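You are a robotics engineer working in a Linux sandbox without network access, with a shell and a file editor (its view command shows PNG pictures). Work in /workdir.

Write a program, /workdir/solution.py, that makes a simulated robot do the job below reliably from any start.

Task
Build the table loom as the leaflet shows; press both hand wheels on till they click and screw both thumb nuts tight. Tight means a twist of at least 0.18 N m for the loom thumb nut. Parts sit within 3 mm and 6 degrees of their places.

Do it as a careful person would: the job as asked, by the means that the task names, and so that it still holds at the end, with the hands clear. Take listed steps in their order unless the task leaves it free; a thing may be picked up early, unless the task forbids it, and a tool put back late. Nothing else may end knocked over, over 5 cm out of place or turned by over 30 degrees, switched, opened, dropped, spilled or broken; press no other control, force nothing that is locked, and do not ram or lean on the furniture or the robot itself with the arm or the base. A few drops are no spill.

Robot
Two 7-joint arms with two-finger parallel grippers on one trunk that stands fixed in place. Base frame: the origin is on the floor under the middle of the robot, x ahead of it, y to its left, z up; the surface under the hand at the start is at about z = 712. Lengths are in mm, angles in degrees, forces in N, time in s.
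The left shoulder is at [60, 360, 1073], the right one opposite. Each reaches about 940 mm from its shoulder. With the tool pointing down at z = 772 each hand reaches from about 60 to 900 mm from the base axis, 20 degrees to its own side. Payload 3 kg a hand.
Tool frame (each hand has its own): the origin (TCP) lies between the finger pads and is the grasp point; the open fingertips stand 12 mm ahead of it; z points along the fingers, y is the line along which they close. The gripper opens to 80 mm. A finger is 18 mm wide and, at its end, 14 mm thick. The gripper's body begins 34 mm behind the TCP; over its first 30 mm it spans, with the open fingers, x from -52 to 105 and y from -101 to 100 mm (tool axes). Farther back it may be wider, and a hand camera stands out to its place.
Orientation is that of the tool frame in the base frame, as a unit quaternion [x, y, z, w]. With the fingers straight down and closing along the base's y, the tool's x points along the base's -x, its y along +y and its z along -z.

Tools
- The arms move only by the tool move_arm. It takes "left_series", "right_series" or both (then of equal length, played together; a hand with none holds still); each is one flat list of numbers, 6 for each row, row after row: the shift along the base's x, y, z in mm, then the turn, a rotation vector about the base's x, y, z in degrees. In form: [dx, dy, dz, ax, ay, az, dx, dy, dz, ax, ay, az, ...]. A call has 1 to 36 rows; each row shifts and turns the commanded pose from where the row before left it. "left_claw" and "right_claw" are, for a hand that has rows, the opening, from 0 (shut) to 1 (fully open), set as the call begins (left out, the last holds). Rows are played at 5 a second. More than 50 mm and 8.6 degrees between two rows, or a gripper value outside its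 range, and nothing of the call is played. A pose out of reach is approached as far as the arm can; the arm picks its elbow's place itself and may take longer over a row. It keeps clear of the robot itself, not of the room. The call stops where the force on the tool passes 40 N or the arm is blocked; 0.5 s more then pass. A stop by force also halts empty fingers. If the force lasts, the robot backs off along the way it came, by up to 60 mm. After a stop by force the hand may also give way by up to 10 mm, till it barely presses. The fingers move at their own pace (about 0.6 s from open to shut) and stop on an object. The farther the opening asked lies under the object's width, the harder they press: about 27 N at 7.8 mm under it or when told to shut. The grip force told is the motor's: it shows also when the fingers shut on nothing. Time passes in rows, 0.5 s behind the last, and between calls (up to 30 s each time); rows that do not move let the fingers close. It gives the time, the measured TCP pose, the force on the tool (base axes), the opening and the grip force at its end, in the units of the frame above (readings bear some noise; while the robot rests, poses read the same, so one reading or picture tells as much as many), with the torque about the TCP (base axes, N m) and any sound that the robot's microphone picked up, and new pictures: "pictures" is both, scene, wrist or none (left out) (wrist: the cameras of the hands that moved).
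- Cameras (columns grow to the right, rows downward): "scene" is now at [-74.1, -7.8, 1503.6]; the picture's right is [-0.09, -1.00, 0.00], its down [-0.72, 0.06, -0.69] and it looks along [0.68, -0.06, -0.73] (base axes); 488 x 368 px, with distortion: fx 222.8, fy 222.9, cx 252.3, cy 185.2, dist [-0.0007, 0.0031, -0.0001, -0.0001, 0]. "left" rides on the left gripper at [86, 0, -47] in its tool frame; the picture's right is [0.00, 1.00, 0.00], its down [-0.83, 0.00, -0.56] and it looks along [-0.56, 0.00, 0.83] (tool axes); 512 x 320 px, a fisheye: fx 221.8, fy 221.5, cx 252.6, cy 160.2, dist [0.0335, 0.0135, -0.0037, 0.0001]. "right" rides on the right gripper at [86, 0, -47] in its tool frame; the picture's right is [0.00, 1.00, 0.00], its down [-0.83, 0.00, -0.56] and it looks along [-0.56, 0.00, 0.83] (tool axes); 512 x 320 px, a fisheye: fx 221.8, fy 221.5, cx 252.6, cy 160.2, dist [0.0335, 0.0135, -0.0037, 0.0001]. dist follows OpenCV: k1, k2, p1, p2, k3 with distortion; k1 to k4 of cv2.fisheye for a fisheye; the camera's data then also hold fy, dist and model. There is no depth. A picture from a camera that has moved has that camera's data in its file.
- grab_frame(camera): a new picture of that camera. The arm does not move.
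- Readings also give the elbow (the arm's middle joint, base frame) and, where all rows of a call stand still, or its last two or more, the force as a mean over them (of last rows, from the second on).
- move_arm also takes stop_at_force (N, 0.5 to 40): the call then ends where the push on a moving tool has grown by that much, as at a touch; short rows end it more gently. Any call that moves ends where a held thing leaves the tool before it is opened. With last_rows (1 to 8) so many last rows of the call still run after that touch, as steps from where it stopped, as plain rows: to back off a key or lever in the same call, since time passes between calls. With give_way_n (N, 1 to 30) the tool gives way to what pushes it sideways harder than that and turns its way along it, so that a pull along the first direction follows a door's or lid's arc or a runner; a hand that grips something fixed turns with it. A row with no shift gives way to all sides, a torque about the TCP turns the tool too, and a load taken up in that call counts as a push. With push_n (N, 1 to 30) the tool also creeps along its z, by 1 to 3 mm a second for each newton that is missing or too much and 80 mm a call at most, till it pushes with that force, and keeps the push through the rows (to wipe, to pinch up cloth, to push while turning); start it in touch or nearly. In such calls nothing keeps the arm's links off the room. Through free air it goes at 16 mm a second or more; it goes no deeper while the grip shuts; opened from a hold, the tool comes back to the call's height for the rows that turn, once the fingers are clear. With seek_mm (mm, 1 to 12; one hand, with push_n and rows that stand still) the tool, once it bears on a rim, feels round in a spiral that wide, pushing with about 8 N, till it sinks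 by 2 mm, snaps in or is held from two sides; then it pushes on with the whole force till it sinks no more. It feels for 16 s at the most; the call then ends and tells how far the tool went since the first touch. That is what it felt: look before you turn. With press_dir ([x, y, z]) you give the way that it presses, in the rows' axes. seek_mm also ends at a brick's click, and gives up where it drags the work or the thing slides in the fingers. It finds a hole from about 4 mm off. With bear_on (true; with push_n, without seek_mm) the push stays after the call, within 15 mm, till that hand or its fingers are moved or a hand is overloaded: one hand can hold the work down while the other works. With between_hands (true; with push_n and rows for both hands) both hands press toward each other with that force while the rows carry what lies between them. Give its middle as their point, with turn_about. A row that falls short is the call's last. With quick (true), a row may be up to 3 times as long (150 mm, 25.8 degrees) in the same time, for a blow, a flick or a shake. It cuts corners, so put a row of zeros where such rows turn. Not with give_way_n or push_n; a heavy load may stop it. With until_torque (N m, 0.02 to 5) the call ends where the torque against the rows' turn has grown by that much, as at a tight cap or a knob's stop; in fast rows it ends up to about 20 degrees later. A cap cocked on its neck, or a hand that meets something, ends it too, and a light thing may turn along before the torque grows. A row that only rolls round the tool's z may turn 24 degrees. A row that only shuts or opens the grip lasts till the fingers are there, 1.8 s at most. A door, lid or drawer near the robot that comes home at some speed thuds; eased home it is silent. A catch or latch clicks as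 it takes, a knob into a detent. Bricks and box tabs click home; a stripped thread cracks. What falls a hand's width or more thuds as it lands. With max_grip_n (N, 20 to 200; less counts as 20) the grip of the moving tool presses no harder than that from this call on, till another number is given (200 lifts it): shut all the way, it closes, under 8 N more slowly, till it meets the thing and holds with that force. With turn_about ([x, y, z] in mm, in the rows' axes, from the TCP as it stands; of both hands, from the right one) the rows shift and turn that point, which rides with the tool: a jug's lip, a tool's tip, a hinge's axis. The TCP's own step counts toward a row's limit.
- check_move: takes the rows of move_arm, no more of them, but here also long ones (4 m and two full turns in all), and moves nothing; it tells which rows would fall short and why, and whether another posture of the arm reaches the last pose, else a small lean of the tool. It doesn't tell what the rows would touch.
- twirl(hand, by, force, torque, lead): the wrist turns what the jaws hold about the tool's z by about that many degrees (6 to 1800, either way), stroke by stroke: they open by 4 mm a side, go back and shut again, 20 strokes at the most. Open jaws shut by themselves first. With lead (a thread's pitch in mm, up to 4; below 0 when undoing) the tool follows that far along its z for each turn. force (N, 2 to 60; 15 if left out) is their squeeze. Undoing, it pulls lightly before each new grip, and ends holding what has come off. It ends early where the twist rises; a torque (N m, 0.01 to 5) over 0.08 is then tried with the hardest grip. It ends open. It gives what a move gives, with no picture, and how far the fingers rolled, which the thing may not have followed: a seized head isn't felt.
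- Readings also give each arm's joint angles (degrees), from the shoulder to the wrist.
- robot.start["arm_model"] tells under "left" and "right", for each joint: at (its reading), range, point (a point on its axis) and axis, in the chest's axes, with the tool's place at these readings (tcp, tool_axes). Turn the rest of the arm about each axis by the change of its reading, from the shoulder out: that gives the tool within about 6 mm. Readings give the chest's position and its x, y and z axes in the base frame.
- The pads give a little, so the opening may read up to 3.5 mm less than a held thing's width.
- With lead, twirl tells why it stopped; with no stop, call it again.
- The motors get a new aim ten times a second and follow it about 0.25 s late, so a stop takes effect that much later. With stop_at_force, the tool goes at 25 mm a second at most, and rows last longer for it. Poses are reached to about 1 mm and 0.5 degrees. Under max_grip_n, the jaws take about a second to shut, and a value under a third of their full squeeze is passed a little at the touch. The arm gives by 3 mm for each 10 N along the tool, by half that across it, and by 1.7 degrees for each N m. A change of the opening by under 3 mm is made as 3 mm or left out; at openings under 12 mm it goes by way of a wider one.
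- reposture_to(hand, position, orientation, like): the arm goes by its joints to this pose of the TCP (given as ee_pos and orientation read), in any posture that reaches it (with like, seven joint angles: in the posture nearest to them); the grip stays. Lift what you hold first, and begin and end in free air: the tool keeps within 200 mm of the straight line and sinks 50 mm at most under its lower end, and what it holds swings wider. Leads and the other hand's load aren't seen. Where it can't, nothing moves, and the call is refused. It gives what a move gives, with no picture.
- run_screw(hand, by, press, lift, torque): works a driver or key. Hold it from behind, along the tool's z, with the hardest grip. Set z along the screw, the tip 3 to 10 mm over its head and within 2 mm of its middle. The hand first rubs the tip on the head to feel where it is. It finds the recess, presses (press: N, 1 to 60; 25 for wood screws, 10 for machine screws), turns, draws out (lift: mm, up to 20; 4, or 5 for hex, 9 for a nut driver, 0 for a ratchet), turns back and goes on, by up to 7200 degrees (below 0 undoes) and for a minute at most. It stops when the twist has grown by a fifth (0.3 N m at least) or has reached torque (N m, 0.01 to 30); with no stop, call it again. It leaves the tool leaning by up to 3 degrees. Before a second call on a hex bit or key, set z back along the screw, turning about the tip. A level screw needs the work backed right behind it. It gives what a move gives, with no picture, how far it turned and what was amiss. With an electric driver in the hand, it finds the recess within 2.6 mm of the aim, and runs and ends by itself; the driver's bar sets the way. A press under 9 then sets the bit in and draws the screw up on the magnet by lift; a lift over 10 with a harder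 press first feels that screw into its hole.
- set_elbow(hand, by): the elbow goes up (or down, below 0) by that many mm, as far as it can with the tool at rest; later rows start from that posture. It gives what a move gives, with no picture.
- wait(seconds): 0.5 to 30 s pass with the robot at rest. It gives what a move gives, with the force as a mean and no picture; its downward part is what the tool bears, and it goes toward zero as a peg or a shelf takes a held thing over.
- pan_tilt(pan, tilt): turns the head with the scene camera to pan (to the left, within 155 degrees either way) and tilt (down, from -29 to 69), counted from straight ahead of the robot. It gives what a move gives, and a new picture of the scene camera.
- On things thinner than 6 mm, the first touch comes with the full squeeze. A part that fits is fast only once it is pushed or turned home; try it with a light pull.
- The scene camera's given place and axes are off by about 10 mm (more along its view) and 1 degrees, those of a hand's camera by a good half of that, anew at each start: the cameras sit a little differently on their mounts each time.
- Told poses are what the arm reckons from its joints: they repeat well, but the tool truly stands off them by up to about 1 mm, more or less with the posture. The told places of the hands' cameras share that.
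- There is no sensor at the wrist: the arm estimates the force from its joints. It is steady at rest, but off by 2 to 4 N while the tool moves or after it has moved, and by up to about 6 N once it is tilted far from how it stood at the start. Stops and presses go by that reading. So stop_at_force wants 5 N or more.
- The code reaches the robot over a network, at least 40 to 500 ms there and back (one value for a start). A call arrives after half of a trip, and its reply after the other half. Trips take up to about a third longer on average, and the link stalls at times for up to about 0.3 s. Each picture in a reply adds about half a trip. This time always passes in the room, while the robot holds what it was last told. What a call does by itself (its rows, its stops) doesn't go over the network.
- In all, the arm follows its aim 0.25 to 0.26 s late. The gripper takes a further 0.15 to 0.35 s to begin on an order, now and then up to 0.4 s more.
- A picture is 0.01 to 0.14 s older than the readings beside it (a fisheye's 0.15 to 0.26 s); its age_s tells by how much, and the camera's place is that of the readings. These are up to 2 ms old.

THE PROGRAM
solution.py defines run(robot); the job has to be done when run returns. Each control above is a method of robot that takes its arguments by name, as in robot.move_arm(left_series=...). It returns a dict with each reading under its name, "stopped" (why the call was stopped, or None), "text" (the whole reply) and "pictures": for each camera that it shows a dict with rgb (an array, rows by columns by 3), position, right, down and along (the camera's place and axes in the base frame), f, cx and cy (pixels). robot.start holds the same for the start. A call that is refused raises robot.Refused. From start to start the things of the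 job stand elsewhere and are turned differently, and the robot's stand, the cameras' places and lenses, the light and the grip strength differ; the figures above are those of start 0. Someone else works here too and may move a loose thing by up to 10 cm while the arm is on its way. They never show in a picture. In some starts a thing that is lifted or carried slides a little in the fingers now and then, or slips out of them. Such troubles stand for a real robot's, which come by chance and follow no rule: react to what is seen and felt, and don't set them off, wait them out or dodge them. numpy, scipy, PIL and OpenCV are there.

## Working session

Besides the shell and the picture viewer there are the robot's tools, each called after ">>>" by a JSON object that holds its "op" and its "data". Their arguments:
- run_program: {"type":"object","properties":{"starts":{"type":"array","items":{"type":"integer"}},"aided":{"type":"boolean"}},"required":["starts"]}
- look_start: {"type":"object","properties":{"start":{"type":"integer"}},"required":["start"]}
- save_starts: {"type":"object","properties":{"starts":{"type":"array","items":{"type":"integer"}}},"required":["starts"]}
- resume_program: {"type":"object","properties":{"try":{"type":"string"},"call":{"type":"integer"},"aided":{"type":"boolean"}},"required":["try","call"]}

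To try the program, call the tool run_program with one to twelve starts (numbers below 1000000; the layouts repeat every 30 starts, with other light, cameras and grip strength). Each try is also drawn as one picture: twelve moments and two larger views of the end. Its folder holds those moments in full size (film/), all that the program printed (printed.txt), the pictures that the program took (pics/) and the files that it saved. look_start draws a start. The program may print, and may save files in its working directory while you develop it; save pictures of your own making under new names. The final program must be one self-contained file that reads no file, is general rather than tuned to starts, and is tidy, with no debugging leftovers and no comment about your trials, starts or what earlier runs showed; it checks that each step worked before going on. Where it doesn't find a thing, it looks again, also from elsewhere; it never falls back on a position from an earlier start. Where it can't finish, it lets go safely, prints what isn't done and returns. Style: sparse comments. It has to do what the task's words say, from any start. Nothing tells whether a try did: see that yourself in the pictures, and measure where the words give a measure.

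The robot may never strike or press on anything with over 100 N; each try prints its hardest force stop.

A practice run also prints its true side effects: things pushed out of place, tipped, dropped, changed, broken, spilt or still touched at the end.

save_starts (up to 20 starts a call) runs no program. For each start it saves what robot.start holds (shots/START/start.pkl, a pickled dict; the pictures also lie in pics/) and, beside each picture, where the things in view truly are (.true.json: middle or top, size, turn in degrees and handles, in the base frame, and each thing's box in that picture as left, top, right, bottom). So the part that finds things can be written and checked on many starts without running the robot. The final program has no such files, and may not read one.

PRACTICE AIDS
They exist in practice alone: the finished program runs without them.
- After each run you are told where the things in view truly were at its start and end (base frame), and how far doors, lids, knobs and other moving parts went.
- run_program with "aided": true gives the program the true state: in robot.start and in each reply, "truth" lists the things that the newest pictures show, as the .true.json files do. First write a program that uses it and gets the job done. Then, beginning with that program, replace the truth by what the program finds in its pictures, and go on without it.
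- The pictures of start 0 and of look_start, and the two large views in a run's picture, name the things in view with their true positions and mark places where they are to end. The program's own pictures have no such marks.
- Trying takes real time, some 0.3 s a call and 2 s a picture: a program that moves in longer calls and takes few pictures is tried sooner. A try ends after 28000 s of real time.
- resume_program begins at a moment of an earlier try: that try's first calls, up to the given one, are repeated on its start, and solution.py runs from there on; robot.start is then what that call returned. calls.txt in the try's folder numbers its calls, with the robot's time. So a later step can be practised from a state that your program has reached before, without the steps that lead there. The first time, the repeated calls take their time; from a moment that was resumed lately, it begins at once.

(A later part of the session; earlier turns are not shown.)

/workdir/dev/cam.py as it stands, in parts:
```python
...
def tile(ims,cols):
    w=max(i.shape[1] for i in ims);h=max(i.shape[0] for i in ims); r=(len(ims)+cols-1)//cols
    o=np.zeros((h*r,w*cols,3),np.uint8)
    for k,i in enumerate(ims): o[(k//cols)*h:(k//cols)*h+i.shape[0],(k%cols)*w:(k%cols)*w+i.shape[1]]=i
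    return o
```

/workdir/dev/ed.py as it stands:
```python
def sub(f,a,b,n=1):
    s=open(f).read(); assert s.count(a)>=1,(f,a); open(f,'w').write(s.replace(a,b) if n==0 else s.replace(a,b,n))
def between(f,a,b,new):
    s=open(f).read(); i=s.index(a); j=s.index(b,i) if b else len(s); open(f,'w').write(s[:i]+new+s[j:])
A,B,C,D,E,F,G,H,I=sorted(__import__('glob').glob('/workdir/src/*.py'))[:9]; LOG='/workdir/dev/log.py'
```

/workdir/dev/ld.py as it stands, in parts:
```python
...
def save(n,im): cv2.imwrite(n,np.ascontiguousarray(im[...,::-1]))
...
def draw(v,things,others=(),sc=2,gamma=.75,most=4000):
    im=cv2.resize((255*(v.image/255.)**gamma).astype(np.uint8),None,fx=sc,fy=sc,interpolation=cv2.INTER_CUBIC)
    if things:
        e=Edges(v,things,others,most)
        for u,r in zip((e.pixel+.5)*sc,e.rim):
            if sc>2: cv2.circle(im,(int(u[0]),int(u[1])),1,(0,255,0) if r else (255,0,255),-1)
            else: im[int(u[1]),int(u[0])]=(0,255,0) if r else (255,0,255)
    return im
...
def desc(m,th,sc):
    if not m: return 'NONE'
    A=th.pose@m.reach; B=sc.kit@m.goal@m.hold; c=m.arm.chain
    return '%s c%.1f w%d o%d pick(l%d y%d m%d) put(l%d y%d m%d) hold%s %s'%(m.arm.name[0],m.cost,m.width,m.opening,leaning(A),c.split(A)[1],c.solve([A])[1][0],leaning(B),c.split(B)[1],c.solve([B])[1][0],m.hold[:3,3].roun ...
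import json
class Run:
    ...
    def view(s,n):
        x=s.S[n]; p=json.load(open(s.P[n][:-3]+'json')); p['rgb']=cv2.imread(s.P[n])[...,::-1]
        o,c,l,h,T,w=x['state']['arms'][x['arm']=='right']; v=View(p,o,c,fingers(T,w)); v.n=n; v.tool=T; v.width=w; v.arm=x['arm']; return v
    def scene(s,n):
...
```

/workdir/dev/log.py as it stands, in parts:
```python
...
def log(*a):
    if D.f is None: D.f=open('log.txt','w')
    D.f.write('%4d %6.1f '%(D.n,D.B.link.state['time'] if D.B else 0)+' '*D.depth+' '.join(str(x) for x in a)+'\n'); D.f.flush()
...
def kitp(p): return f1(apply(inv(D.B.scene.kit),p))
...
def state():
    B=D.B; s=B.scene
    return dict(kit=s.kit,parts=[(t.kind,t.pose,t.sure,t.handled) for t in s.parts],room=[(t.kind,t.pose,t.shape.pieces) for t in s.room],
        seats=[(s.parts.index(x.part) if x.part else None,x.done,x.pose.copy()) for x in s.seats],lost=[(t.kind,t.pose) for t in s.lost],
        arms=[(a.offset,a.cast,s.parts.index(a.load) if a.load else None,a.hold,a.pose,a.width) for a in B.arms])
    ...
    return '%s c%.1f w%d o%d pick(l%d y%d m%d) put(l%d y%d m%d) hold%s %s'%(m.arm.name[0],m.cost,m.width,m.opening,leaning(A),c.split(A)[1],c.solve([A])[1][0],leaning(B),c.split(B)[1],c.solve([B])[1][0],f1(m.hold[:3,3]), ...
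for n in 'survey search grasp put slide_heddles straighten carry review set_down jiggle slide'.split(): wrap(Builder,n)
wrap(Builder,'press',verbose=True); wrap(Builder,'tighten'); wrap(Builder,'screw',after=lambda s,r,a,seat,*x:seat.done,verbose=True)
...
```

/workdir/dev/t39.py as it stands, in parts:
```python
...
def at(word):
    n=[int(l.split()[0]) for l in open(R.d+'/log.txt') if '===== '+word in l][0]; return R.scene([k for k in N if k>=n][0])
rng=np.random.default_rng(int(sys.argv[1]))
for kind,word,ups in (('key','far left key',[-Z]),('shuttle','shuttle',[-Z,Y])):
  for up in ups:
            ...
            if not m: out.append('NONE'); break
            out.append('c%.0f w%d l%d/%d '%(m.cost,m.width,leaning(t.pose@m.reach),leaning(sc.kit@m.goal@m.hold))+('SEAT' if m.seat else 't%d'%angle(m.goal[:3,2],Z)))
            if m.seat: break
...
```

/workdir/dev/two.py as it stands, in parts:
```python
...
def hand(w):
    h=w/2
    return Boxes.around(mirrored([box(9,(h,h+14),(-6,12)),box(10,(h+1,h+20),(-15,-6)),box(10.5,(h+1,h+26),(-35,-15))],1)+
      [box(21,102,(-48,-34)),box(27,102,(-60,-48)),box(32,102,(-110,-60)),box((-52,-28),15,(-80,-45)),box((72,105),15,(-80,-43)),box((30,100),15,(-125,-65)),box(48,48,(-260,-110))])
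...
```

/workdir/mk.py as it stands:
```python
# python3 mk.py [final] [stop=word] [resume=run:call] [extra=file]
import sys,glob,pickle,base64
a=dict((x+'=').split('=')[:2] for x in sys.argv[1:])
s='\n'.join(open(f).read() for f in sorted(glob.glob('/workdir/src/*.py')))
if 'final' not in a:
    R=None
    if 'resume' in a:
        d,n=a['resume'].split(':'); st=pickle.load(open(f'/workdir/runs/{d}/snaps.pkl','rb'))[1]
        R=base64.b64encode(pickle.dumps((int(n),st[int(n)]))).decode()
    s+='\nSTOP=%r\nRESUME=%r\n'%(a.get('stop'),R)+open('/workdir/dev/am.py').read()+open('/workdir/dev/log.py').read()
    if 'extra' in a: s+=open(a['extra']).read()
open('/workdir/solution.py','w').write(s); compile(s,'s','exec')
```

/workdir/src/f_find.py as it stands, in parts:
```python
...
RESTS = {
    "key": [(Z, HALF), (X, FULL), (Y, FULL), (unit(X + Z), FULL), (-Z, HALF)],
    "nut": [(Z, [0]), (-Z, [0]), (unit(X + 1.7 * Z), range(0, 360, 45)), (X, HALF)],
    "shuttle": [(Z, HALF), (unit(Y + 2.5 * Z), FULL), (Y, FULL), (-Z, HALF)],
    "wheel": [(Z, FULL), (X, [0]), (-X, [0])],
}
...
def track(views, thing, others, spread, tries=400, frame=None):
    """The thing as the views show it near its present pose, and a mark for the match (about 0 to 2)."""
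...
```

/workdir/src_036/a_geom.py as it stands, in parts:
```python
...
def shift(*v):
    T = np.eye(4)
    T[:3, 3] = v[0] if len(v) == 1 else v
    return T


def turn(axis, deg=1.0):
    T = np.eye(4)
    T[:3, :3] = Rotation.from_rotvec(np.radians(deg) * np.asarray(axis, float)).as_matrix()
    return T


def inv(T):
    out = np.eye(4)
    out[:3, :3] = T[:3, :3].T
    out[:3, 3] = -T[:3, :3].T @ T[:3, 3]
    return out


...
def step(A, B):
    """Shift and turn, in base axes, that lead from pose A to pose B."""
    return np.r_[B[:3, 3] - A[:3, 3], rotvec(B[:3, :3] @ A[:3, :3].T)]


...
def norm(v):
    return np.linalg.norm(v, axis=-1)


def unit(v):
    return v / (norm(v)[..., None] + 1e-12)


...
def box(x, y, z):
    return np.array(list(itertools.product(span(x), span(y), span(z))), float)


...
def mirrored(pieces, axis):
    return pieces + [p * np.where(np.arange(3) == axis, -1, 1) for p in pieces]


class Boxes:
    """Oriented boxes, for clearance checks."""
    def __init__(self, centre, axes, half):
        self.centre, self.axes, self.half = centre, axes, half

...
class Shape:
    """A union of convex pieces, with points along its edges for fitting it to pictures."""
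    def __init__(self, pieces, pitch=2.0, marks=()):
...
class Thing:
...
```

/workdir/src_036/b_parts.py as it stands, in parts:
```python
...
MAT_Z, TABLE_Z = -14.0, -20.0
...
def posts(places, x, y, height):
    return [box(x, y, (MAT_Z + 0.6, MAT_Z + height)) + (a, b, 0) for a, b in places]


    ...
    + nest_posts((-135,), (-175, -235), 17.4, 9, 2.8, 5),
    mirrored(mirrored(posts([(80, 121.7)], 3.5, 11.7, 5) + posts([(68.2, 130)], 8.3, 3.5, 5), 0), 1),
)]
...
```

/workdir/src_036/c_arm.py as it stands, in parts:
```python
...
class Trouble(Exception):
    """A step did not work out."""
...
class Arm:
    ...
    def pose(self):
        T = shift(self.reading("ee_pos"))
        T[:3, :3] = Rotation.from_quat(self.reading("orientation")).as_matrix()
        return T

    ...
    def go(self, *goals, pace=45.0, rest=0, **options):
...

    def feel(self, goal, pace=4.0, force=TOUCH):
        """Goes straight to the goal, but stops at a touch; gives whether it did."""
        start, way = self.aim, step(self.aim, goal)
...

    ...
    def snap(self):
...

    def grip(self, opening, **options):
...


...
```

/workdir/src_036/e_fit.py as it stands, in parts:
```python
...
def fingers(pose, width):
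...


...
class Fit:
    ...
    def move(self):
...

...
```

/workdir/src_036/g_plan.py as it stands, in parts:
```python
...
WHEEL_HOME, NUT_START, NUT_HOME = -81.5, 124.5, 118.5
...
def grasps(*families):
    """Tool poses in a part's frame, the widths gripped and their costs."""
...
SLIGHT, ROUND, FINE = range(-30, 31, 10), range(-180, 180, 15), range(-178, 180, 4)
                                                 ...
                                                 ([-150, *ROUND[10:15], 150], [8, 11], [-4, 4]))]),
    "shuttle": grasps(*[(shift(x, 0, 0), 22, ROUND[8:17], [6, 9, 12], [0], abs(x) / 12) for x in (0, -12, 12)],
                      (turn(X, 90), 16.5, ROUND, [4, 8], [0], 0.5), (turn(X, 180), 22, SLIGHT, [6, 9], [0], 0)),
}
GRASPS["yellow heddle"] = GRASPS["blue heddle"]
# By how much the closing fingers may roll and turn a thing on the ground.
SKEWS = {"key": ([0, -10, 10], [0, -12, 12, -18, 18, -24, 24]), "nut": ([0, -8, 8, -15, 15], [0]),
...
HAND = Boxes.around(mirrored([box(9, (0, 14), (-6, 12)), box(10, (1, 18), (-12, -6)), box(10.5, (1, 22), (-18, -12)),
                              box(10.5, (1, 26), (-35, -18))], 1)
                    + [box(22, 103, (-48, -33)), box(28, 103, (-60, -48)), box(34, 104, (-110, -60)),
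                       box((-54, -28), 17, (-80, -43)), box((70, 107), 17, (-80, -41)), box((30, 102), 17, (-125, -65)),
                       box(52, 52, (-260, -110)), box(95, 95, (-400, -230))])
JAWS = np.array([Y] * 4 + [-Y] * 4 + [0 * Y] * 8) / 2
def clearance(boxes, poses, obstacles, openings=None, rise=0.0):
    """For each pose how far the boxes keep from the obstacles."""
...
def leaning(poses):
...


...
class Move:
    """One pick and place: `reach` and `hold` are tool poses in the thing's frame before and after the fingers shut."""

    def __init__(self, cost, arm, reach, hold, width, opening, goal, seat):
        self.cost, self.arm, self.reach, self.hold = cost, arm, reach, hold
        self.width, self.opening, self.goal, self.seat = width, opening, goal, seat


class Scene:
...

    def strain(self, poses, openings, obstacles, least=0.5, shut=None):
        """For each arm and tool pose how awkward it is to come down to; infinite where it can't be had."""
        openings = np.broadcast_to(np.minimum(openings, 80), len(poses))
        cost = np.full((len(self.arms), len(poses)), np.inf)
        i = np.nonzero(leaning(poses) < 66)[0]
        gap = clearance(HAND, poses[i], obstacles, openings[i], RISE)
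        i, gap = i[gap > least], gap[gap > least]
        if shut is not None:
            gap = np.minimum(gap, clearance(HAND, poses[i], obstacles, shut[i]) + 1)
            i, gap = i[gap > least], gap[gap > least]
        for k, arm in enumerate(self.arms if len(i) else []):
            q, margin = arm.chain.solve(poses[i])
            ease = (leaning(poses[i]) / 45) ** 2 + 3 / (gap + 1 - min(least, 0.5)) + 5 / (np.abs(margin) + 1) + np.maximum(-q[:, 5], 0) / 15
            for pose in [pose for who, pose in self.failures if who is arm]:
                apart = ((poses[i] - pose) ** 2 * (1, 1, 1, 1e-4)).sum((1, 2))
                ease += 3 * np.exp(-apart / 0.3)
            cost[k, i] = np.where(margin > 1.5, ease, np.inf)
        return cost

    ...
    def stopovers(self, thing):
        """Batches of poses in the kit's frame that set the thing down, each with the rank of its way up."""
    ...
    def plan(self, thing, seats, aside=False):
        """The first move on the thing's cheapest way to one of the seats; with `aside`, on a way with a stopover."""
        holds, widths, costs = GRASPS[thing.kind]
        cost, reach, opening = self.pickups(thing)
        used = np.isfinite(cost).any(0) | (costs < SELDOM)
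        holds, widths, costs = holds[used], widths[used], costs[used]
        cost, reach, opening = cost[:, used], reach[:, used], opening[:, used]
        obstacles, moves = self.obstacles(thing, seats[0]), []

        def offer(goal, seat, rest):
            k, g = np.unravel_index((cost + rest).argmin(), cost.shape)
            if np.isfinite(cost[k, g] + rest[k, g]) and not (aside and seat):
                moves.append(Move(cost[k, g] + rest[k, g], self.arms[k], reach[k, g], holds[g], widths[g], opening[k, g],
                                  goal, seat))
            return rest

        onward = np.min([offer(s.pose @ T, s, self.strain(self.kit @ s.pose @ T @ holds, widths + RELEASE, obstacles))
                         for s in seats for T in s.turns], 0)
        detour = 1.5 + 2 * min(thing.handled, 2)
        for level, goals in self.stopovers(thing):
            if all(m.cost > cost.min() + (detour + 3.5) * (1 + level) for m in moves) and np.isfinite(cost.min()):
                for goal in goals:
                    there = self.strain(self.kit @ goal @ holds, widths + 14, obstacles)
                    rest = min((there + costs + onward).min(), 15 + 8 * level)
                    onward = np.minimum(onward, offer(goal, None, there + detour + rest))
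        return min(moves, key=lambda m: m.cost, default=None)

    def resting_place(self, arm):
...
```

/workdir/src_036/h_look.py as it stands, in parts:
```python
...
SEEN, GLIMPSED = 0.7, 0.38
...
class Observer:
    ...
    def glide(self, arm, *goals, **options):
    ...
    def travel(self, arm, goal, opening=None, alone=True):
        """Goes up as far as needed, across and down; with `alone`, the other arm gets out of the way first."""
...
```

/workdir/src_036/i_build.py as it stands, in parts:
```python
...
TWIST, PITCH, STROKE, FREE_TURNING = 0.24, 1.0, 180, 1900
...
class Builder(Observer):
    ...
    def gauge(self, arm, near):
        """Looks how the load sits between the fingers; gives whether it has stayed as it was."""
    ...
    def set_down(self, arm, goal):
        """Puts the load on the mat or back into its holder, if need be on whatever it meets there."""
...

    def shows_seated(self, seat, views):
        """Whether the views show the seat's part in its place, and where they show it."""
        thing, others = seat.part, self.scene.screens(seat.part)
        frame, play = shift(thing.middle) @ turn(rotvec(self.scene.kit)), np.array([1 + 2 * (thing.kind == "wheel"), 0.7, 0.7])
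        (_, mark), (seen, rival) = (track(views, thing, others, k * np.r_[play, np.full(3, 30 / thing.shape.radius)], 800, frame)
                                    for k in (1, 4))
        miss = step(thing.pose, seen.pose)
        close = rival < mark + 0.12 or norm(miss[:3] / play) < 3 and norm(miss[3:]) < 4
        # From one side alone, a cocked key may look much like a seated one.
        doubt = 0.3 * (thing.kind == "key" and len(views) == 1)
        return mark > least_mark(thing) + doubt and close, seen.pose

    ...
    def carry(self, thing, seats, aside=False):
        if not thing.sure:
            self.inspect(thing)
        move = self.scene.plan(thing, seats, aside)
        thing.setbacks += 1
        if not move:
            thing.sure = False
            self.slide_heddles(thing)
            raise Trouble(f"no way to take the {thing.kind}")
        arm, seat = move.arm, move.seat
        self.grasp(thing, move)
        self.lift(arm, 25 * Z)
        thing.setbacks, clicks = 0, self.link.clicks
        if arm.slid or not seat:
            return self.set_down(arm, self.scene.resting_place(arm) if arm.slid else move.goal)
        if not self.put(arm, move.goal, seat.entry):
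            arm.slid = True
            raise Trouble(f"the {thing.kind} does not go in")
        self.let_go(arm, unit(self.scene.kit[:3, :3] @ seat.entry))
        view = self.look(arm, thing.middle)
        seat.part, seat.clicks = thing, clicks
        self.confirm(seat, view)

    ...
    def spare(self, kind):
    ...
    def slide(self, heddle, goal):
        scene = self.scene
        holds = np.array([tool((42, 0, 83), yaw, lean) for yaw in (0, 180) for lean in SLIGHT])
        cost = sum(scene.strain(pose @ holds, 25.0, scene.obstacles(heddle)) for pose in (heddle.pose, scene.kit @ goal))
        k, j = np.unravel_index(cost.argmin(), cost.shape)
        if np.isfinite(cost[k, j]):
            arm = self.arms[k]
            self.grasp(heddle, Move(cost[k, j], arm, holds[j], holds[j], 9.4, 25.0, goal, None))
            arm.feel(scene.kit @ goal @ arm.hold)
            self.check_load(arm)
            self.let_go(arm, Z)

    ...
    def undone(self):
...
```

```bash
cd /workdir && cat > tmp/e.py <<'EOF'
exec(open('dev/ed.py').read())
between(G,'    "shuttle": grasps(','}\nGRASPS["yellow','''    "shuttle": grasps(*[(shift(x, 0, 0) @ turn(X, roll), width, leans, backs, [0], abs(x) / 12) for x in (0, -12, 12)
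                        for roll, width, leans, backs in ((0, 22, ROUND[8:17], [6, 9, 12]), (90, 16.5, ROUND, [4, 8]),
                                                          (180, 22, ROUND[9:16], [6, 9]))]),
''')
sub(G,'''    def __init__(self, cost, arm, reach, hold, width, opening, goal, seat):
        self.cost, self.arm, self.reach, self.hold = cost, arm, reach, hold
        self.width, self.opening, self.goal, self.seat = width, opening, goal, seat
''','''    def __init__(self, cost, arm, reach, hold, width, opening, goal, seat=None, handover=None):
        self.cost, self.arm, self.reach, self.hold = cost, arm, reach, hold
        self.width, self.opening, self.goal, self.seat, self.handover = width, opening, goal, seat, handover
''')
sub(I,'9.4, 25.0, goal, None))','9.4, 25.0, goal))')
sub(G,'''        return min(moves, key=lambda m: m.cost, default=None)
''','''        if thing.kind in RESTS and all(m.cost > cost.min() + 12 for m in moves) and np.isfinite(cost.min()):
            moves += self.handovers(thing, holds, widths, costs, cost, reach, opening)
        return min(moves, key=lambda m: m.cost, default=None)

    def handovers(self, thing, holds, widths, costs, taking, reach, opening):
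        """Moves that stand the thing upright by passing it from one hand to the other."""
        obstacles, middle = self.obstacles(thing), sum(arm.home[:3, 3] for arm in self.arms) / 2
        goals = [goal for level, batch in self.stopovers(thing) for goal in batch[::3] if not level]
        placing = np.array([self.strain(self.kit @ goal @ holds, widths + 14, obstacles) + costs for goal in goals])
        for k, arm in enumerate(self.arms if goals else []):
            onward = placing[:, 1 - k].min(0)
            for g in [g for g in np.argsort(taking[k])[:30] if np.isfinite(taking[k, g])]:
                giver = Boxes(HAND.centre + JAWS * widths[g], HAND.axes, HAND.half).at(holds[g])
                h = np.nonzero(np.isfinite(onward) & (np.abs(holds[:, :3, 2] @ holds[g, :3, 2] + 0.1) < 0.6))[0]
                gap = np.min([clearance(HAND, holds[h] @ shift(0, 0, -back), giver, widths[h] + play)
                              for back, play in ((0, 0), (0, 12), (15, 12))], 0)
                h, gap = h[gap > 2], gap[gap > 2]
                # The hands point at each other from their own sides, both equally far downward.
                up = -unit(holds[h, :3, 2] + holds[g, :3, 2])
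                across = arm.side * unit(holds[h, :3, 2] - holds[g, :3, 2])
                poses = np.tile(shift(middle - 90 * Z), (len(h), 1, 1))
                poses[:, :3, :3] = np.stack([np.cross(across, up), across, up], 1)
                cost = (self.strain(poses @ holds[g], widths[g], obstacles)[k] + taking[k, g] + onward[h] + 8 / gap
                        + self.strain(poses @ holds[h], widths[h], obstacles)[1 - k] + 2)
                for n in [n for n in np.argsort(cost)[:1] if np.isfinite(cost[n])]:
                    yield Move(cost[n], arm, reach[k, g], holds[g], widths[g], opening[k, g],
                               goals[placing[:, 1 - k, h[n]].argmin()], None, (poses[n], holds[h[n]], widths[h[n]]))
''')
sub(I,'''        if arm.slid or not seat:
            return self.set_down(''','''        if move.handover and not arm.slid:
            arm, thing.origin = self.hand_over(arm, *move.handover), self.scene.kit @ move.goal
        if arm.slid or not seat:
            return self.set_down(''')
sub(I,'''    def shows_seated(self''','''    def hand_over(self, giver, pose, hold, width):
        """Passes the load to the other hand, and gives that hand."""
        thing, taker, back = giver.load, next(arm for arm in self.arms if arm is not giver), shift(0, 0, -40)
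        self.travel(giver, pose @ giver.hold)
        self.gauge(giver, pose[:3, 3])
        held = thing.at(giver.pose @ inv(giver.hold))
        self.travel(taker, held.pose @ hold @ back @ back, width + 12, alone=False)
        self.glide(taker, held.pose @ hold @ back, pace=15, rest=1)
        held, mark = track([taker.snap()], held, fingers(giver.pose, giver.width), (1.5, 1.5, 1.5, 1, 1, 1))
        self.glide(taker, held.pose @ hold @ back)
        taken = mark > GLIMPSED and not taker.feel(held.pose @ hold) and abs(taker.grip(0) - width) < 4
        loser = giver if taken else taker
        loser.grip(loser.width + 12)
        loser.go(loser.aim @ back @ back, pace=15)
        if not taken:
            giver.slid = True
            raise Trouble(f"the other hand missed the {thing.kind}")
        giver.load, taker.load, taker.gripped, taker.slid = None, thing, taker.width, True
        taker.hold = taker.first_hold = hold
        return taker

    def shows_seated(self''')
sub(LOG,"'survey search grasp","'survey search hand_over grasp")
sub(LOG,"m.seat or ('stage'","m.seat or ('PASS' if m.handover else 'stage'")
EOF
python3 tmp/e.py; sed -i "s/+('SEAT' if/+'PASS '*bool(m.handover)+('SEAT' if/; s/for kind,word,ups in (/for kind,word,ups in (('nut','far nut',[-Z]),/" dev/t39.py; export OMP_NUM_THREADS=1 OPENBLAS_NUM_THREADS=1;(python3 dev/t39.py 0 > tmp/o0 2>&1 & python3 dev/t39.py 1 > tmp/o1 2>&1; wait); cat tmp/o0 tmp/o1
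```

```text
nut [-0. -0. -1.] [-189.   99.] c16 w24 l30/59 t89 | c5 w24 l45/44 SEAT 18s
nut [-0. -0. -1.] [-135.   54.] c16 w24 l29/149 PASS t0 | c1 w24 l0/0 SEAT 20s
nut [-0. -0. -1.] [-106.  101.] c16 w24 l29/149 PASS t0 | c1 w24 l0/0 SEAT 23s
key [-0. -0. -1.] [-113. -322.] c22 w18 l38/51 t89 | c6 w18 l30/60 SEAT 7s
key [-0. -0. -1.] [-174.  126.] NONE 14s
key [-0. -0. -1.] [-135. -133.] NONE 9s
shuttle [-0. -0. -1.] [-102.   30.] NONE 2s
shuttle [-0. -0. -1.] [-125.  -56.] NONE 9s
shuttle [-0. -0. -1.] [-158.  -31.] c16 w22 l14/164 PASS t0 | c2 w22 l0/0 SEAT 8s
shuttle [0. 1. 0.] [-182.  110.] c11 w16 l29/89 PASS t0 | c2 w22 l0/0 SEAT 7s
shuttle [0. 1. 0.] [-168.  133.] c11 w16 l14/90 PASS t0 | c2 w22 l0/0 SEAT 7s
shuttle [0. 1. 0.] [-181.   -0.] c11 w16 l14/90 PASS t0 | c2 w22 l0/0 SEAT 8s
nut [-0. -0. -1.] [-144.  173.] c16 w24 l29/150 PASS t0 | c2 w24 l0/0 SEAT 23s
nut [-0. -0. -1.] [-188.   67.] c18 w24 l29/59 t89 | c5 w24 l45/44 SEAT 18s
nut [-0. -0. -1.] [-160.   86.] c16 w24 l29/150 PASS t0 | c1 w24 l0/0 SEAT 24s
key [-0. -0. -1.] [-149. -268.] NONE 8s
key [-0. -0. -1.] [-172. -198.] c17 w26 l41/137 PASS t0 | c1 w18 l0/0 SEAT 10s
key [-0. -0. -1.] [-144. -277.] c19 w18 l49/39 t89 | c6 w18 l45/44 SEAT 7s
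shuttle [-0. -0. -1.] [-120.   -9.] NONE 9s
shuttle [-0. -0. -1.] [-186.  -55.] c14 w22 l15/164 PASS t0 | c2 w22 l0/0 SEAT 8s
shuttle [-0. -0. -1.] [-184.    6.] c14 w22 l14/164 PASS t0 | c2 w22 l0/0 SEAT 8s
shuttle [0. 1. 0.] [-144.  -64.] c13 w16 l30/89 PASS t0 | c2 w22 l0/0 SEAT 10s
shuttle [0. 1. 0.] [-177.  103.] c11 w16 l30/89 PASS t0 | c2 w22 l0/0 SEAT 8s
shuttle [0. 1. 0.] [-173. -296.] c11 w16 l15/89 PASS t0 | c2 w22 l0/0 SEAT 7s
```

```bash
cd /workdir && cat > tmp/e.py <<'EOF'
exec(open('dev/ed.py').read())
sub(G,'least=0.5, shut=None):','least=0.5, shut=None, steepest=66):')
sub(G,'np.nonzero(leaning(poses) < 66)[0]','np.nonzero(leaning(poses) < steepest)[0]')
sub(G,'(np.abs(holds[:, :3, 2] @ holds[g, :3, 2] + 0.1) < 0.6))[0]','(holds[:, :3, 2] @ holds[g, :3, 2] < 0.5))[0]')
between(G,'                # The hands point at each other','                for n in [n for','''                # The hands point at each other from their own sides, and as far downward as they can.
                across = arm.side * unit(holds[h, :3, 2] - holds[g, :3, 2])
                ahead = unit(np.cross(across, 0.1 * holds[g, :3, 0] - holds[h, :3, 2] - holds[g, :3, 2]))
                poses = np.tile(shift(middle - 90 * Z), (len(h), 1, 1))
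                poses[:, :3, :3] = np.stack([ahead, across, np.cross(ahead, across)], 1)
                cost = (self.strain(poses @ holds[g], 40, obstacles, steepest=92)[k] + taking[k, g] + 5 / gap
                        + self.strain(poses @ holds[h], 40, obstacles, steepest=92)[1 - k] + onward[h])
''')
EOF
python3 tmp/e.py; sed -i "s/'PASS '\*bool(m.handover)/('PASS l%d '%leaning(m.handover[0]@m.hold) if m.handover else '')/; s/(-Z,Y\]))/(-Z]))/" dev/t39.py; export OMP_NUM_THREADS=1 OPENBLAS_NUM_THREADS=1;(python3 dev/t39.py 0 > tmp/o0 2>&1 & python3 dev/t39.py 1 > tmp/o1 2>&1; wait); cat tmp/o0 tmp/o1
```

```text
nut [-0. -0. -1.] [-189.   99.] c12 w24 l0/179 PASS l75 t0 | c2 w24 l0/0 SEAT 27s
nut [-0. -0. -1.] [-135.   54.] c11 w24 l29/149 PASS l67 t0 | c1 w24 l0/0 SEAT 25s
nut [-0. -0. -1.] [-106.  101.] c12 w24 l29/149 PASS l67 t0 | c1 w24 l0/0 SEAT 27s
key [-0. -0. -1.] [-113. -322.] c10 w18 l0/179 PASS l67 t0 | c1 w18 l0/0 SEAT 10s
key [-0. -0. -1.] [-174.  126.] c18 w26 l5/173 PASS l87 t0 | c1 w18 l0/0 SEAT 18s
key [-0. -0. -1.] [-135. -133.] c13 w26 l15/165 PASS l82 t0 | c1 w18 l0/0 SEAT 15s
shuttle [-0. -0. -1.] [-102.   30.] NONE 3s
shuttle [-0. -0. -1.] [-125.  -56.] c15 w22 l14/165 PASS l75 t0 | c2 w22 l0/0 SEAT 12s
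shuttle [-0. -0. -1.] [-158.  -31.] c13 w22 l14/165 PASS l75 t0 | c2 w22 l0/0 SEAT 11s
shuttle [0. 1. 0.] [-182.  110.] c9 w16 l29/89 PASS l48 t0 | c2 w22 l0/0 SEAT 8s
shuttle [0. 1. 0.] [-168.  133.] c9 w16 l14/90 PASS l48 t0 | c2 w22 l0/0 SEAT 7s
shuttle [0. 1. 0.] [-181.   -0.] c9 w16 l14/90 PASS l48 t0 | c2 w22 l0/0 SEAT 8s
nut [-0. -0. -1.] [-144.  173.] c11 w24 l29/150 PASS l67 t0 | c2 w24 l0/0 SEAT 30s
nut [-0. -0. -1.] [-188.   67.] c12 w24 l0/179 PASS l75 t0 | c2 w24 l0/0 SEAT 26s
nut [-0. -0. -1.] [-160.   86.] c11 w24 l29/149 PASS l67 t0 | c1 w24 l0/0 SEAT 32s
key [-0. -0. -1.] [-149. -268.] c12 w26 l15/165 PASS l82 t0 | c1 w18 l0/0 SEAT 12s
key [-0. -0. -1.] [-172. -198.] c12 w26 l15/165 PASS l82 t0 | c1 w18 l0/0 SEAT 14s
key [-0. -0. -1.] [-144. -277.] c10 w18 l0/179 PASS l67 t0 | c1 w18 l0/0 SEAT 10s
shuttle [-0. -0. -1.] [-120.   -9.] c13 w22 l14/165 PASS l75 t0 | c2 w22 l0/0 SEAT 11s
shuttle [-0. -0. -1.] [-186.  -55.] c11 w22 l15/165 PASS l67 t0 | c2 w22 l0/0 SEAT 10s
shuttle [-0. -0. -1.] [-184.    6.] c11 w22 l14/165 PASS l67 t0 | c2 w22 l0/0 SEAT 11s
shuttle [0. 1. 0.] [-144.  -64.] c11 w16 l30/89 PASS l48 t0 | c2 w22 l0/0 SEAT 10s
shuttle [0. 1. 0.] [-177.  103.] c9 w16 l30/89 PASS l48 t0 | c2 w22 l0/0 SEAT 8s
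shuttle [0. 1. 0.] [-173. -296.] c9 w16 l15/89 PASS l48 t0 | c2 w22 l0/0 SEAT 7s
```

```bash
cd /workdir && grep -n "=====" runs/036_start203/log.txt | awk '{print $2,$5,$6}' | tail -26 | head -8; python3 mk.py stop=near resume=036_start203:577
```

```text
415 left rod
446 right rod
466 blue heddle
475 blue heddle
522 yellow heddle
546 bar cpu
563 far nut
577 far nut
```

>>> {"op": "resume_program", "data": {"try": "036_start203", "call": 577, "aided": true}}

```text
start 203: the program ran to its end; ended at 1305 s after 174 calls; force stops 0; side effects: none; picture: runs/037_start203/film.png
truly, at the start (base frame, mm): loom side middle [665.0, 185.0, 784.0], turned 0.0 degrees; loom side middle [665.0, 125.0, 784.0], turned 0.0 degrees; loom beam middle [727.0, -335.0, 731.0], turned -90.0 degrees; loom rod middle [735.0, -455.0, 726.0], turned -90.0 degrees; blue heddle middle [740.0, 65.0, 757.0], turned -90.0 degrees; loom beam middle [727.0, -395.0, 731.0], turned -90.0 degrees; loom rod middle [735.0, -505.0, 726.0], turned -90.0 degrees; yellow heddle middle [740.0, 10.0, 757.0], turned -90.0 degrees; bearing key middle [604.0, 218.0, 731.0], turned 146.0 degrees; bearing key middle [615.0, -207.0, 731.0], turned 86.0 degrees; bearing key middle [593.0, 54.0, 731.0], turned -90.0 degrees; bearing key middle [496.0, -20.0, 725.0], turned -28.0 degrees; loom top bar middle [543.0, -130.0, 731.0], turned 0.0 degrees; loom shuttle middle [575.0, -260.0, 726.0], turned -90.0 degrees; loom hand wheel middle [580.0, -334.0, 738.0], turned -90.0 degrees; loom thumb nut middle [522.0, -385.0, 724.0], turned 28.0 degrees
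truly, at the end (base frame, mm): loom side middle [777.0, -160.0, 788.0], turned 90.0 degrees; loom side middle [657.0, -160.0, 788.0], turned 90.0 degrees; loom beam middle [710.0, -59.0, 762.0], turned -90.0 degrees; loom rod middle [716.0, -98.0, 774.0], turned -90.0 degrees; blue heddle middle [716.0, -144.0, 791.0], turned -90.0 degrees; loom beam middle [710.0, -259.0, 762.0], turned -90.0 degrees; loom rod middle [716.0, -221.0, 774.0], turned -90.0 degrees; yellow heddle middle [717.0, -176.0, 791.0], turned -90.0 degrees; bearing key middle [657.0, -60.0, 783.0], turned 90.0 degrees; bearing key middle [778.0, -59.0, 783.0], turned -90.0 degrees; bearing key middle [657.0, -260.0, 783.0], turned 90.0 degrees; bearing key middle [777.0, -260.0, 783.0], turned 90.0 degrees; loom top bar middle [716.0, -159.0, 839.0], turned -90.0 degrees; loom shuttle middle [575.0, -260.0, 726.0], turned -90.0 degrees; loom hand wheel middle [636.0, -259.0, 762.0], turned -90.0 degrees; loom thumb nut middle [777.0, -160.0, 850.0], turned -64.0 degrees
The far nut bears about 0.27 N m after 5.97 turns.
```

```bash
cd /workdir; W=180 ./L 037_start203 577 665 | grep -v "^[0-9]* track nut (v[0-9]*,\|identify" | head -60
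```

```text
577 ===== far nut
577 search nut nut[-86.2 -129.0 111.2]
581 discover -> nut[-98.2 -288.2 -7.5] nut[-96.8 -134.8 -5.1]
581 carry nut[-96.8 -134.8 -5.1] (far nut)
581 inspect nut[-96.8 -134.8 -5.1]
584 track nut (v584) mark 1.41 [1.3 -0.2 -0.5 0.8 -2.4 0] TRUE err[0.1 0.9 -0.2] yaw 179.0/89 tilt 168.3/167
588 inspect -> nut[-95.1 -135.0 -5.2] up[0.2 0 -1.0]TRUE err[0.3 0.7 0.1] yaw 178.8/89 tilt 167.8/167
588 plan -> r c12.5 w24 o42 pick(l34 y-100 m45) put(l149 y9 m-1) hold[-0.4 2.0 -9.5] ('PASS', [-50.0, 305.0, -8.0], 0)
588 grasp nut[-95.1 -135.0 -5.2] move
592 track nut (v592) mark 1.45 [-0.9 -0.5 0 0 0 0] TRUE err[0.6 0.8 1.2] yaw 178.7/89 tilt 167.8/167
594 . r [620.0 -298.0 737.1] F [3.0 2.6 -0.2] w 42.4 
596 . r [619.7 -298.0 762.3] F [1.2 2.1 -3.3] w 23.2 
596 hand_over right [570.1 -0.3 892.8] [1.9 0.7 13.5] 24
596 wound right False [12.0, 36.0, -11.0, 120.0, 77.0, 40.0, 36.0] [-38.0, 44.0, 39.0, 125.0, 32.0, 16.0, 61.0]
600 gauge nut v600 marks 1.11 0.70 1.31 [-0.3 0.5 0.2 -0.1 0.5 0]   TRUE err[-0.8 -2.4 0.1] yaw 158.6/167 tilt 92.2/92
603 track nut (v603) mark 1.50 [1.3 1.6 -0.5 0.1 0 0.2] TRUE err[0.5 0.2 -0.4] yaw 158.9/167 tilt 92.0/92
605 . l [577.2 14.0 894.0] F [0.1 -0.1 0.8] w 35.9 
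608 set_down left [-170.0 65.0 -7.5]
608 put left [-170.0 65.0 -7.5] [0 0 15.0] exact=False
611 gauge nut v611 marks 1.21 0.95 1.35 [-0.8 0.1 -0.5 0 0.4 0] MOVED SLID TRUE err[0.9 0.2 -0.1] yaw 179.8/89 tilt 0.4/4
613 gauge nut v613 marks 1.14 0.94 1.36 [-0.3 0 0.1 0 -1.3 0] MOVED SLID TRUE err[0.9 0.7 0.2] yaw 179.8/89 tilt 1.2/4
615 . l [544.6 -94.8 745.9] F [-1.3 3.2 -0.3] w 23.5 touch
616 gauge nut v616 marks 1.23 1.07 1.38 [0.1 0.1 -0.1 0 0.4 0] MOVED SLID TRUE err[0.8 1.2 0.3] yaw 179.9/89 tilt 0.2/3
616 lower -> False miss[0.5 -0.5 8.5 -0.1 0.2 0] !!
617 . l [544.8 -94.6 752.1] F [-1.7 1.7 -2.3] w 23.5 
619 gauge nut v619 marks 1.15 0.95 1.40 [0.1 -0.1 0.3 0 0.3 0] MOVED SLID TRUE err[1.2 0.3 0.2] yaw 179.9/89 tilt 0.5/3
621 . l [544.1 -94.7 745.6] F [-2.7 2.0 0.1] w 23.5 touch
622 gauge nut v622 marks 1.35 1.16 1.71 [-0.2 0.1 -0.5 0 0.2 0] MOVED SLID TRUE err[1.4 0.3 0.3] yaw 179.8/89 tilt 0.2/2
622 lower -> False miss[0 -0.4 8.6 0.1 0.1 -0.1] !!
623 . l [544.0 -94.0 752.9] F [-3.2 1.5 -1.5] w 23.5 
625 gauge nut v625 marks 1.29 1.13 1.75 [-0.1 0 0 0 -0.2 0] MOVED SLID TRUE err[1.7 0.8 0.4] yaw 179.8/89 tilt 0.3/2
627 . l [542.5 -94.7 745.5] F [-3.6 1.5 -0.2] w 23.5 touch
628 gauge nut v628 marks 1.37 1.15 1.69 [0.2 0 0.1 0 0.5 0] MOVED SLID TRUE err[0.8 1.2 0] yaw 179.8/89 tilt 0.3/2
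628 lower -> False miss[0.1 -0.5 8.5 0 0.3 -0.1] !!
629 . l [542.8 -94.2 751.9] F [-1.9 2.2 -0.9] w 23.5 
631 gauge nut v631 marks 1.34 1.10 1.51 [-0.1 0 -0.1 0 -0.2 0] MOVED SLID TRUE err[1.5 1.1 0.3] yaw 179.9/89 tilt 0.3/2
633 . l [545.9 -94.4 745.4] F [-1.4 2.6 -0.2] w 23.5 touch
634 gauge nut v634 marks 1.38 1.17 1.52 [-0.2 0 0 0 0 0] MOVED SLID TRUE err[1.4 0.6 1.2] yaw 179.8/88 tilt 0.2/1
634 lower -> False miss[0.3 -0.2 8.7 0.1 0.1 -0.1] !!
635 . l [546.1 -94.3 751.9] F [-2.1 1.7 -1.0] w 23.5 
637 gauge nut v637 marks 1.16 1.11 1.48 [0 0 0 0 0 0] MOVED SLID TRUE err[1.7 0.9 0.4] yaw 179.9/88 tilt 0.2/1
639 . l [544.1 -95.8 745.1] F [-2.0 3.3 0.5] w 23.5 touch
640 gauge nut v640 marks 1.38 1.22 1.52 [-0.1 -0.1 -0.2 0 0 0] MOVED SLID TRUE err[1.6 1.1 1.1] yaw 179.8/88 tilt 0.2/1
640 lower -> False miss[0.3 0.2 8.3 0.1 0.2 -0.1] !!
641 . l [544.2 -95.7 752.0] F [-2.2 3.9 0] w 23.5 
643 gauge nut v643 marks 1.17 1.07 1.44 [0.1 0 0.2 0 0.1 0] MOVED SLID TRUE err[1.0 0.6 0.3] yaw 179.9/88 tilt 0.2/1
645 . l [543.7 -92.9 745.2] F [-2.6 4.3 0.5] w 23.5 touch
646 gauge nut v646 marks 1.45 1.18 1.60 [0.2 0.1 0 -0.1 0.2 0] MOVED SLID TRUE err[1.0 1.1 -0.1] yaw 179.9/88 tilt 0.5/1
646 lower -> False miss[-0.5 -0.4 8.2 0 0.5 0] !!
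647 . l [543.9 -92.5 751.5] F [-1.4 3.0 -0.9] w 23.5 
648 . l [543.9 -92.5 745.1] F [0.4 3.1 1.3] w 23.5 touch
650 . l [543.9 -92.6 745.0] F [0.4 1.7 0.7] w 23.5 touch
652 . l [543.8 -92.7 744.9] F [-1.9 2.1 0.9] w 23.5 touch
655 ===== far nut
655 carry nut[-170.0 65.0 -7.5] (far nut)
655 inspect nut[-170.0 65.0 -7.5]
657 track nut (v657) mark 1.38 [2.9 2.8 1.4 -0.8 -1.8 0] TRUE err[4.4 0.4 -5.2] yaw 0.4/88 tilt 2.0/0
661 inspect -> nut[-170.9 67.7 0.3] up[0.1 0 1.0]TRUE err[0.2 0.7 1.1] yaw 141.7/88 tilt 5.1/0
661 plan -> r c1.1 w24 o40 pick(l5 y-18 m47) put(l0 y20 m24) hold[0 0 7.0] far nut
661 grasp nut[-170.9 67.7 0.3] move
```

```bash
cd /workdir && export OMP_NUM_THREADS=1 OPENBLAS_NUM_THREADS=1; cat > tmp/v.py <<'EOF'
exec(open('/workdir/dev/ld.py').read())
R=Run('037_start203'); ims=[]
for n in (603,611,657,661):
    v=R.view(n); sc=R.scene(n)
    g=[Thing('holder',sc.kit,Shape([box((-190,-154),(y-1,y+1),(MAT_Z+7.9,MAT_Z+8)) for y in range(-30,100,20)],2.5))] if n>650 else []
    ims.append(draw(v,g,sc=2)[::-1,::-1][40:600,130:900])
save('tmp/a.png',tile(ims,2))
EOF
python3 tmp/v.py
```

```text
(no output)
```

View /workdir/tmp/a.png

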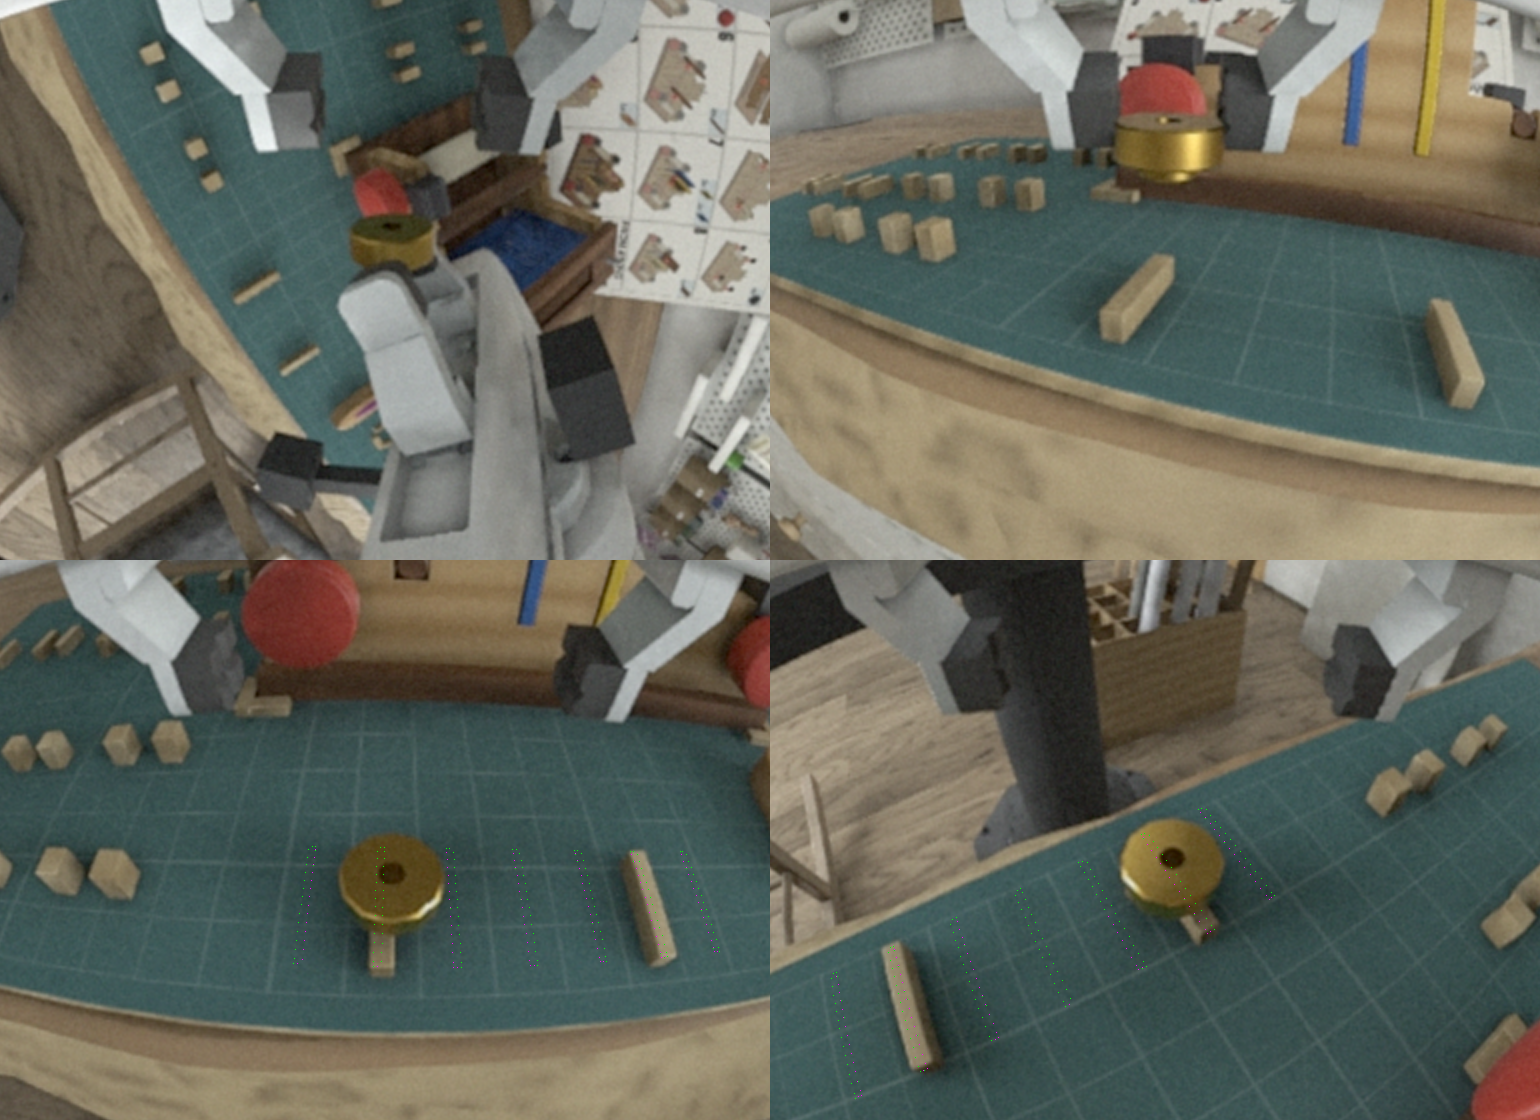

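```bash
cd /workdir && cat > tmp/e.py <<'EOF'
exec(open('dev/ed.py').read())
sub(B,'''    mirrored(mirrored(posts([(80''','''    posts([(-172, -10), (-172, 70)], 18, 3, 8),
    mirrored(mirrored(posts([(80''')
EOF
python3 tmp/e.py; cat > dev/drop.py <<'EOF'

# ---- practice only: drop things on purpose
D.cap=2200; D.drop=None; D.rng=None; D.count={}; D.P={'side':.1,'beam':.25,'blue heddle':.3,'yellow heddle':.3,'shuttle':.8,'nut':.5,'key':.35,'wheel':.35,'rod':.4,'bar':.5}
_lift=Builder.lift
def lift(self,arm,by):
    _lift(self,arm,by)
    if D.rng is None: D.rng=np.random.default_rng(int(self.link.state['time']*1000))
    seat=str(self.undone()[0]); first=D.count.get(seat,0)==0
    D.drop=D.rng.uniform(10,380) if first and D.rng.random()<D.P[arm.load.kind] else None
    D.count[seat]=1
Builder.lift=lift
_play=Arm.play
def play(self,poses,opening=None,**o):
    if self.load and 'stop_at_force' in o: D.drop=None
    if self.load and D.drop is not None and opening is None:
        run=np.cumsum([norm(step(a,b)[:3]) for a,b in zip([self.aim]+poses,poses)])
        if run[-1]>D.drop:
            k=int(np.searchsorted(run,D.drop)); D.drop=None; w=self.width
            if k: _play(self,poses[:k])
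            _play(self,poses[k:k+3],w+10); _play(self,[self.aim],0)
            log('!! DROP',self.load.kind,kitp(self.pose[:3,3]))
            self.link.state['stopped']='the held thing left the tool'; return self.link.state['stopped']
        D.drop-=run[-1]
    return _play(self,poses,opening,**o)
Arm.play=play
_adv2=Builder.advance; D.tries={}
def advance(self,seat):
    D.tries[str(seat)]=D.tries.get(str(seat),0)+1
    if D.tries[str(seat)]>11 and seat.kind not in('side','beam','bar'):
        log('!! SKIP',seat); print('SKIP',seat); seat.done=True; self.scene.lost=[]; D.skip=True
        if not seat.part:
            for t in sorted(self.spare(seat.kind),key=lambda t:-t.setbacks)[:1]:
                if t.setbacks>3: t.setbacks=99
        return
    if getattr(D,'skip',0): self.review=lambda:None
    return _adv2(self,seat)
Builder.advance=advance
_sc=Builder.screw
def screw(self,arm,seat,start):
    if seat.pose[0,3]<0: seat.turned=FREE_TURNING; seat.done=True; seat.fast=True; globals()['NUT_HOME']=NUT_START; return
    return _sc(self,arm,seat,start)
Builder.screw=screw
_pr=print
def print(*a):
    if 'Setback' not in str(a[0]): _pr(*a)
EOF
python3 mk.py extra=dev/drop.py; cp -r src src_038
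```

```text
(no output)
```

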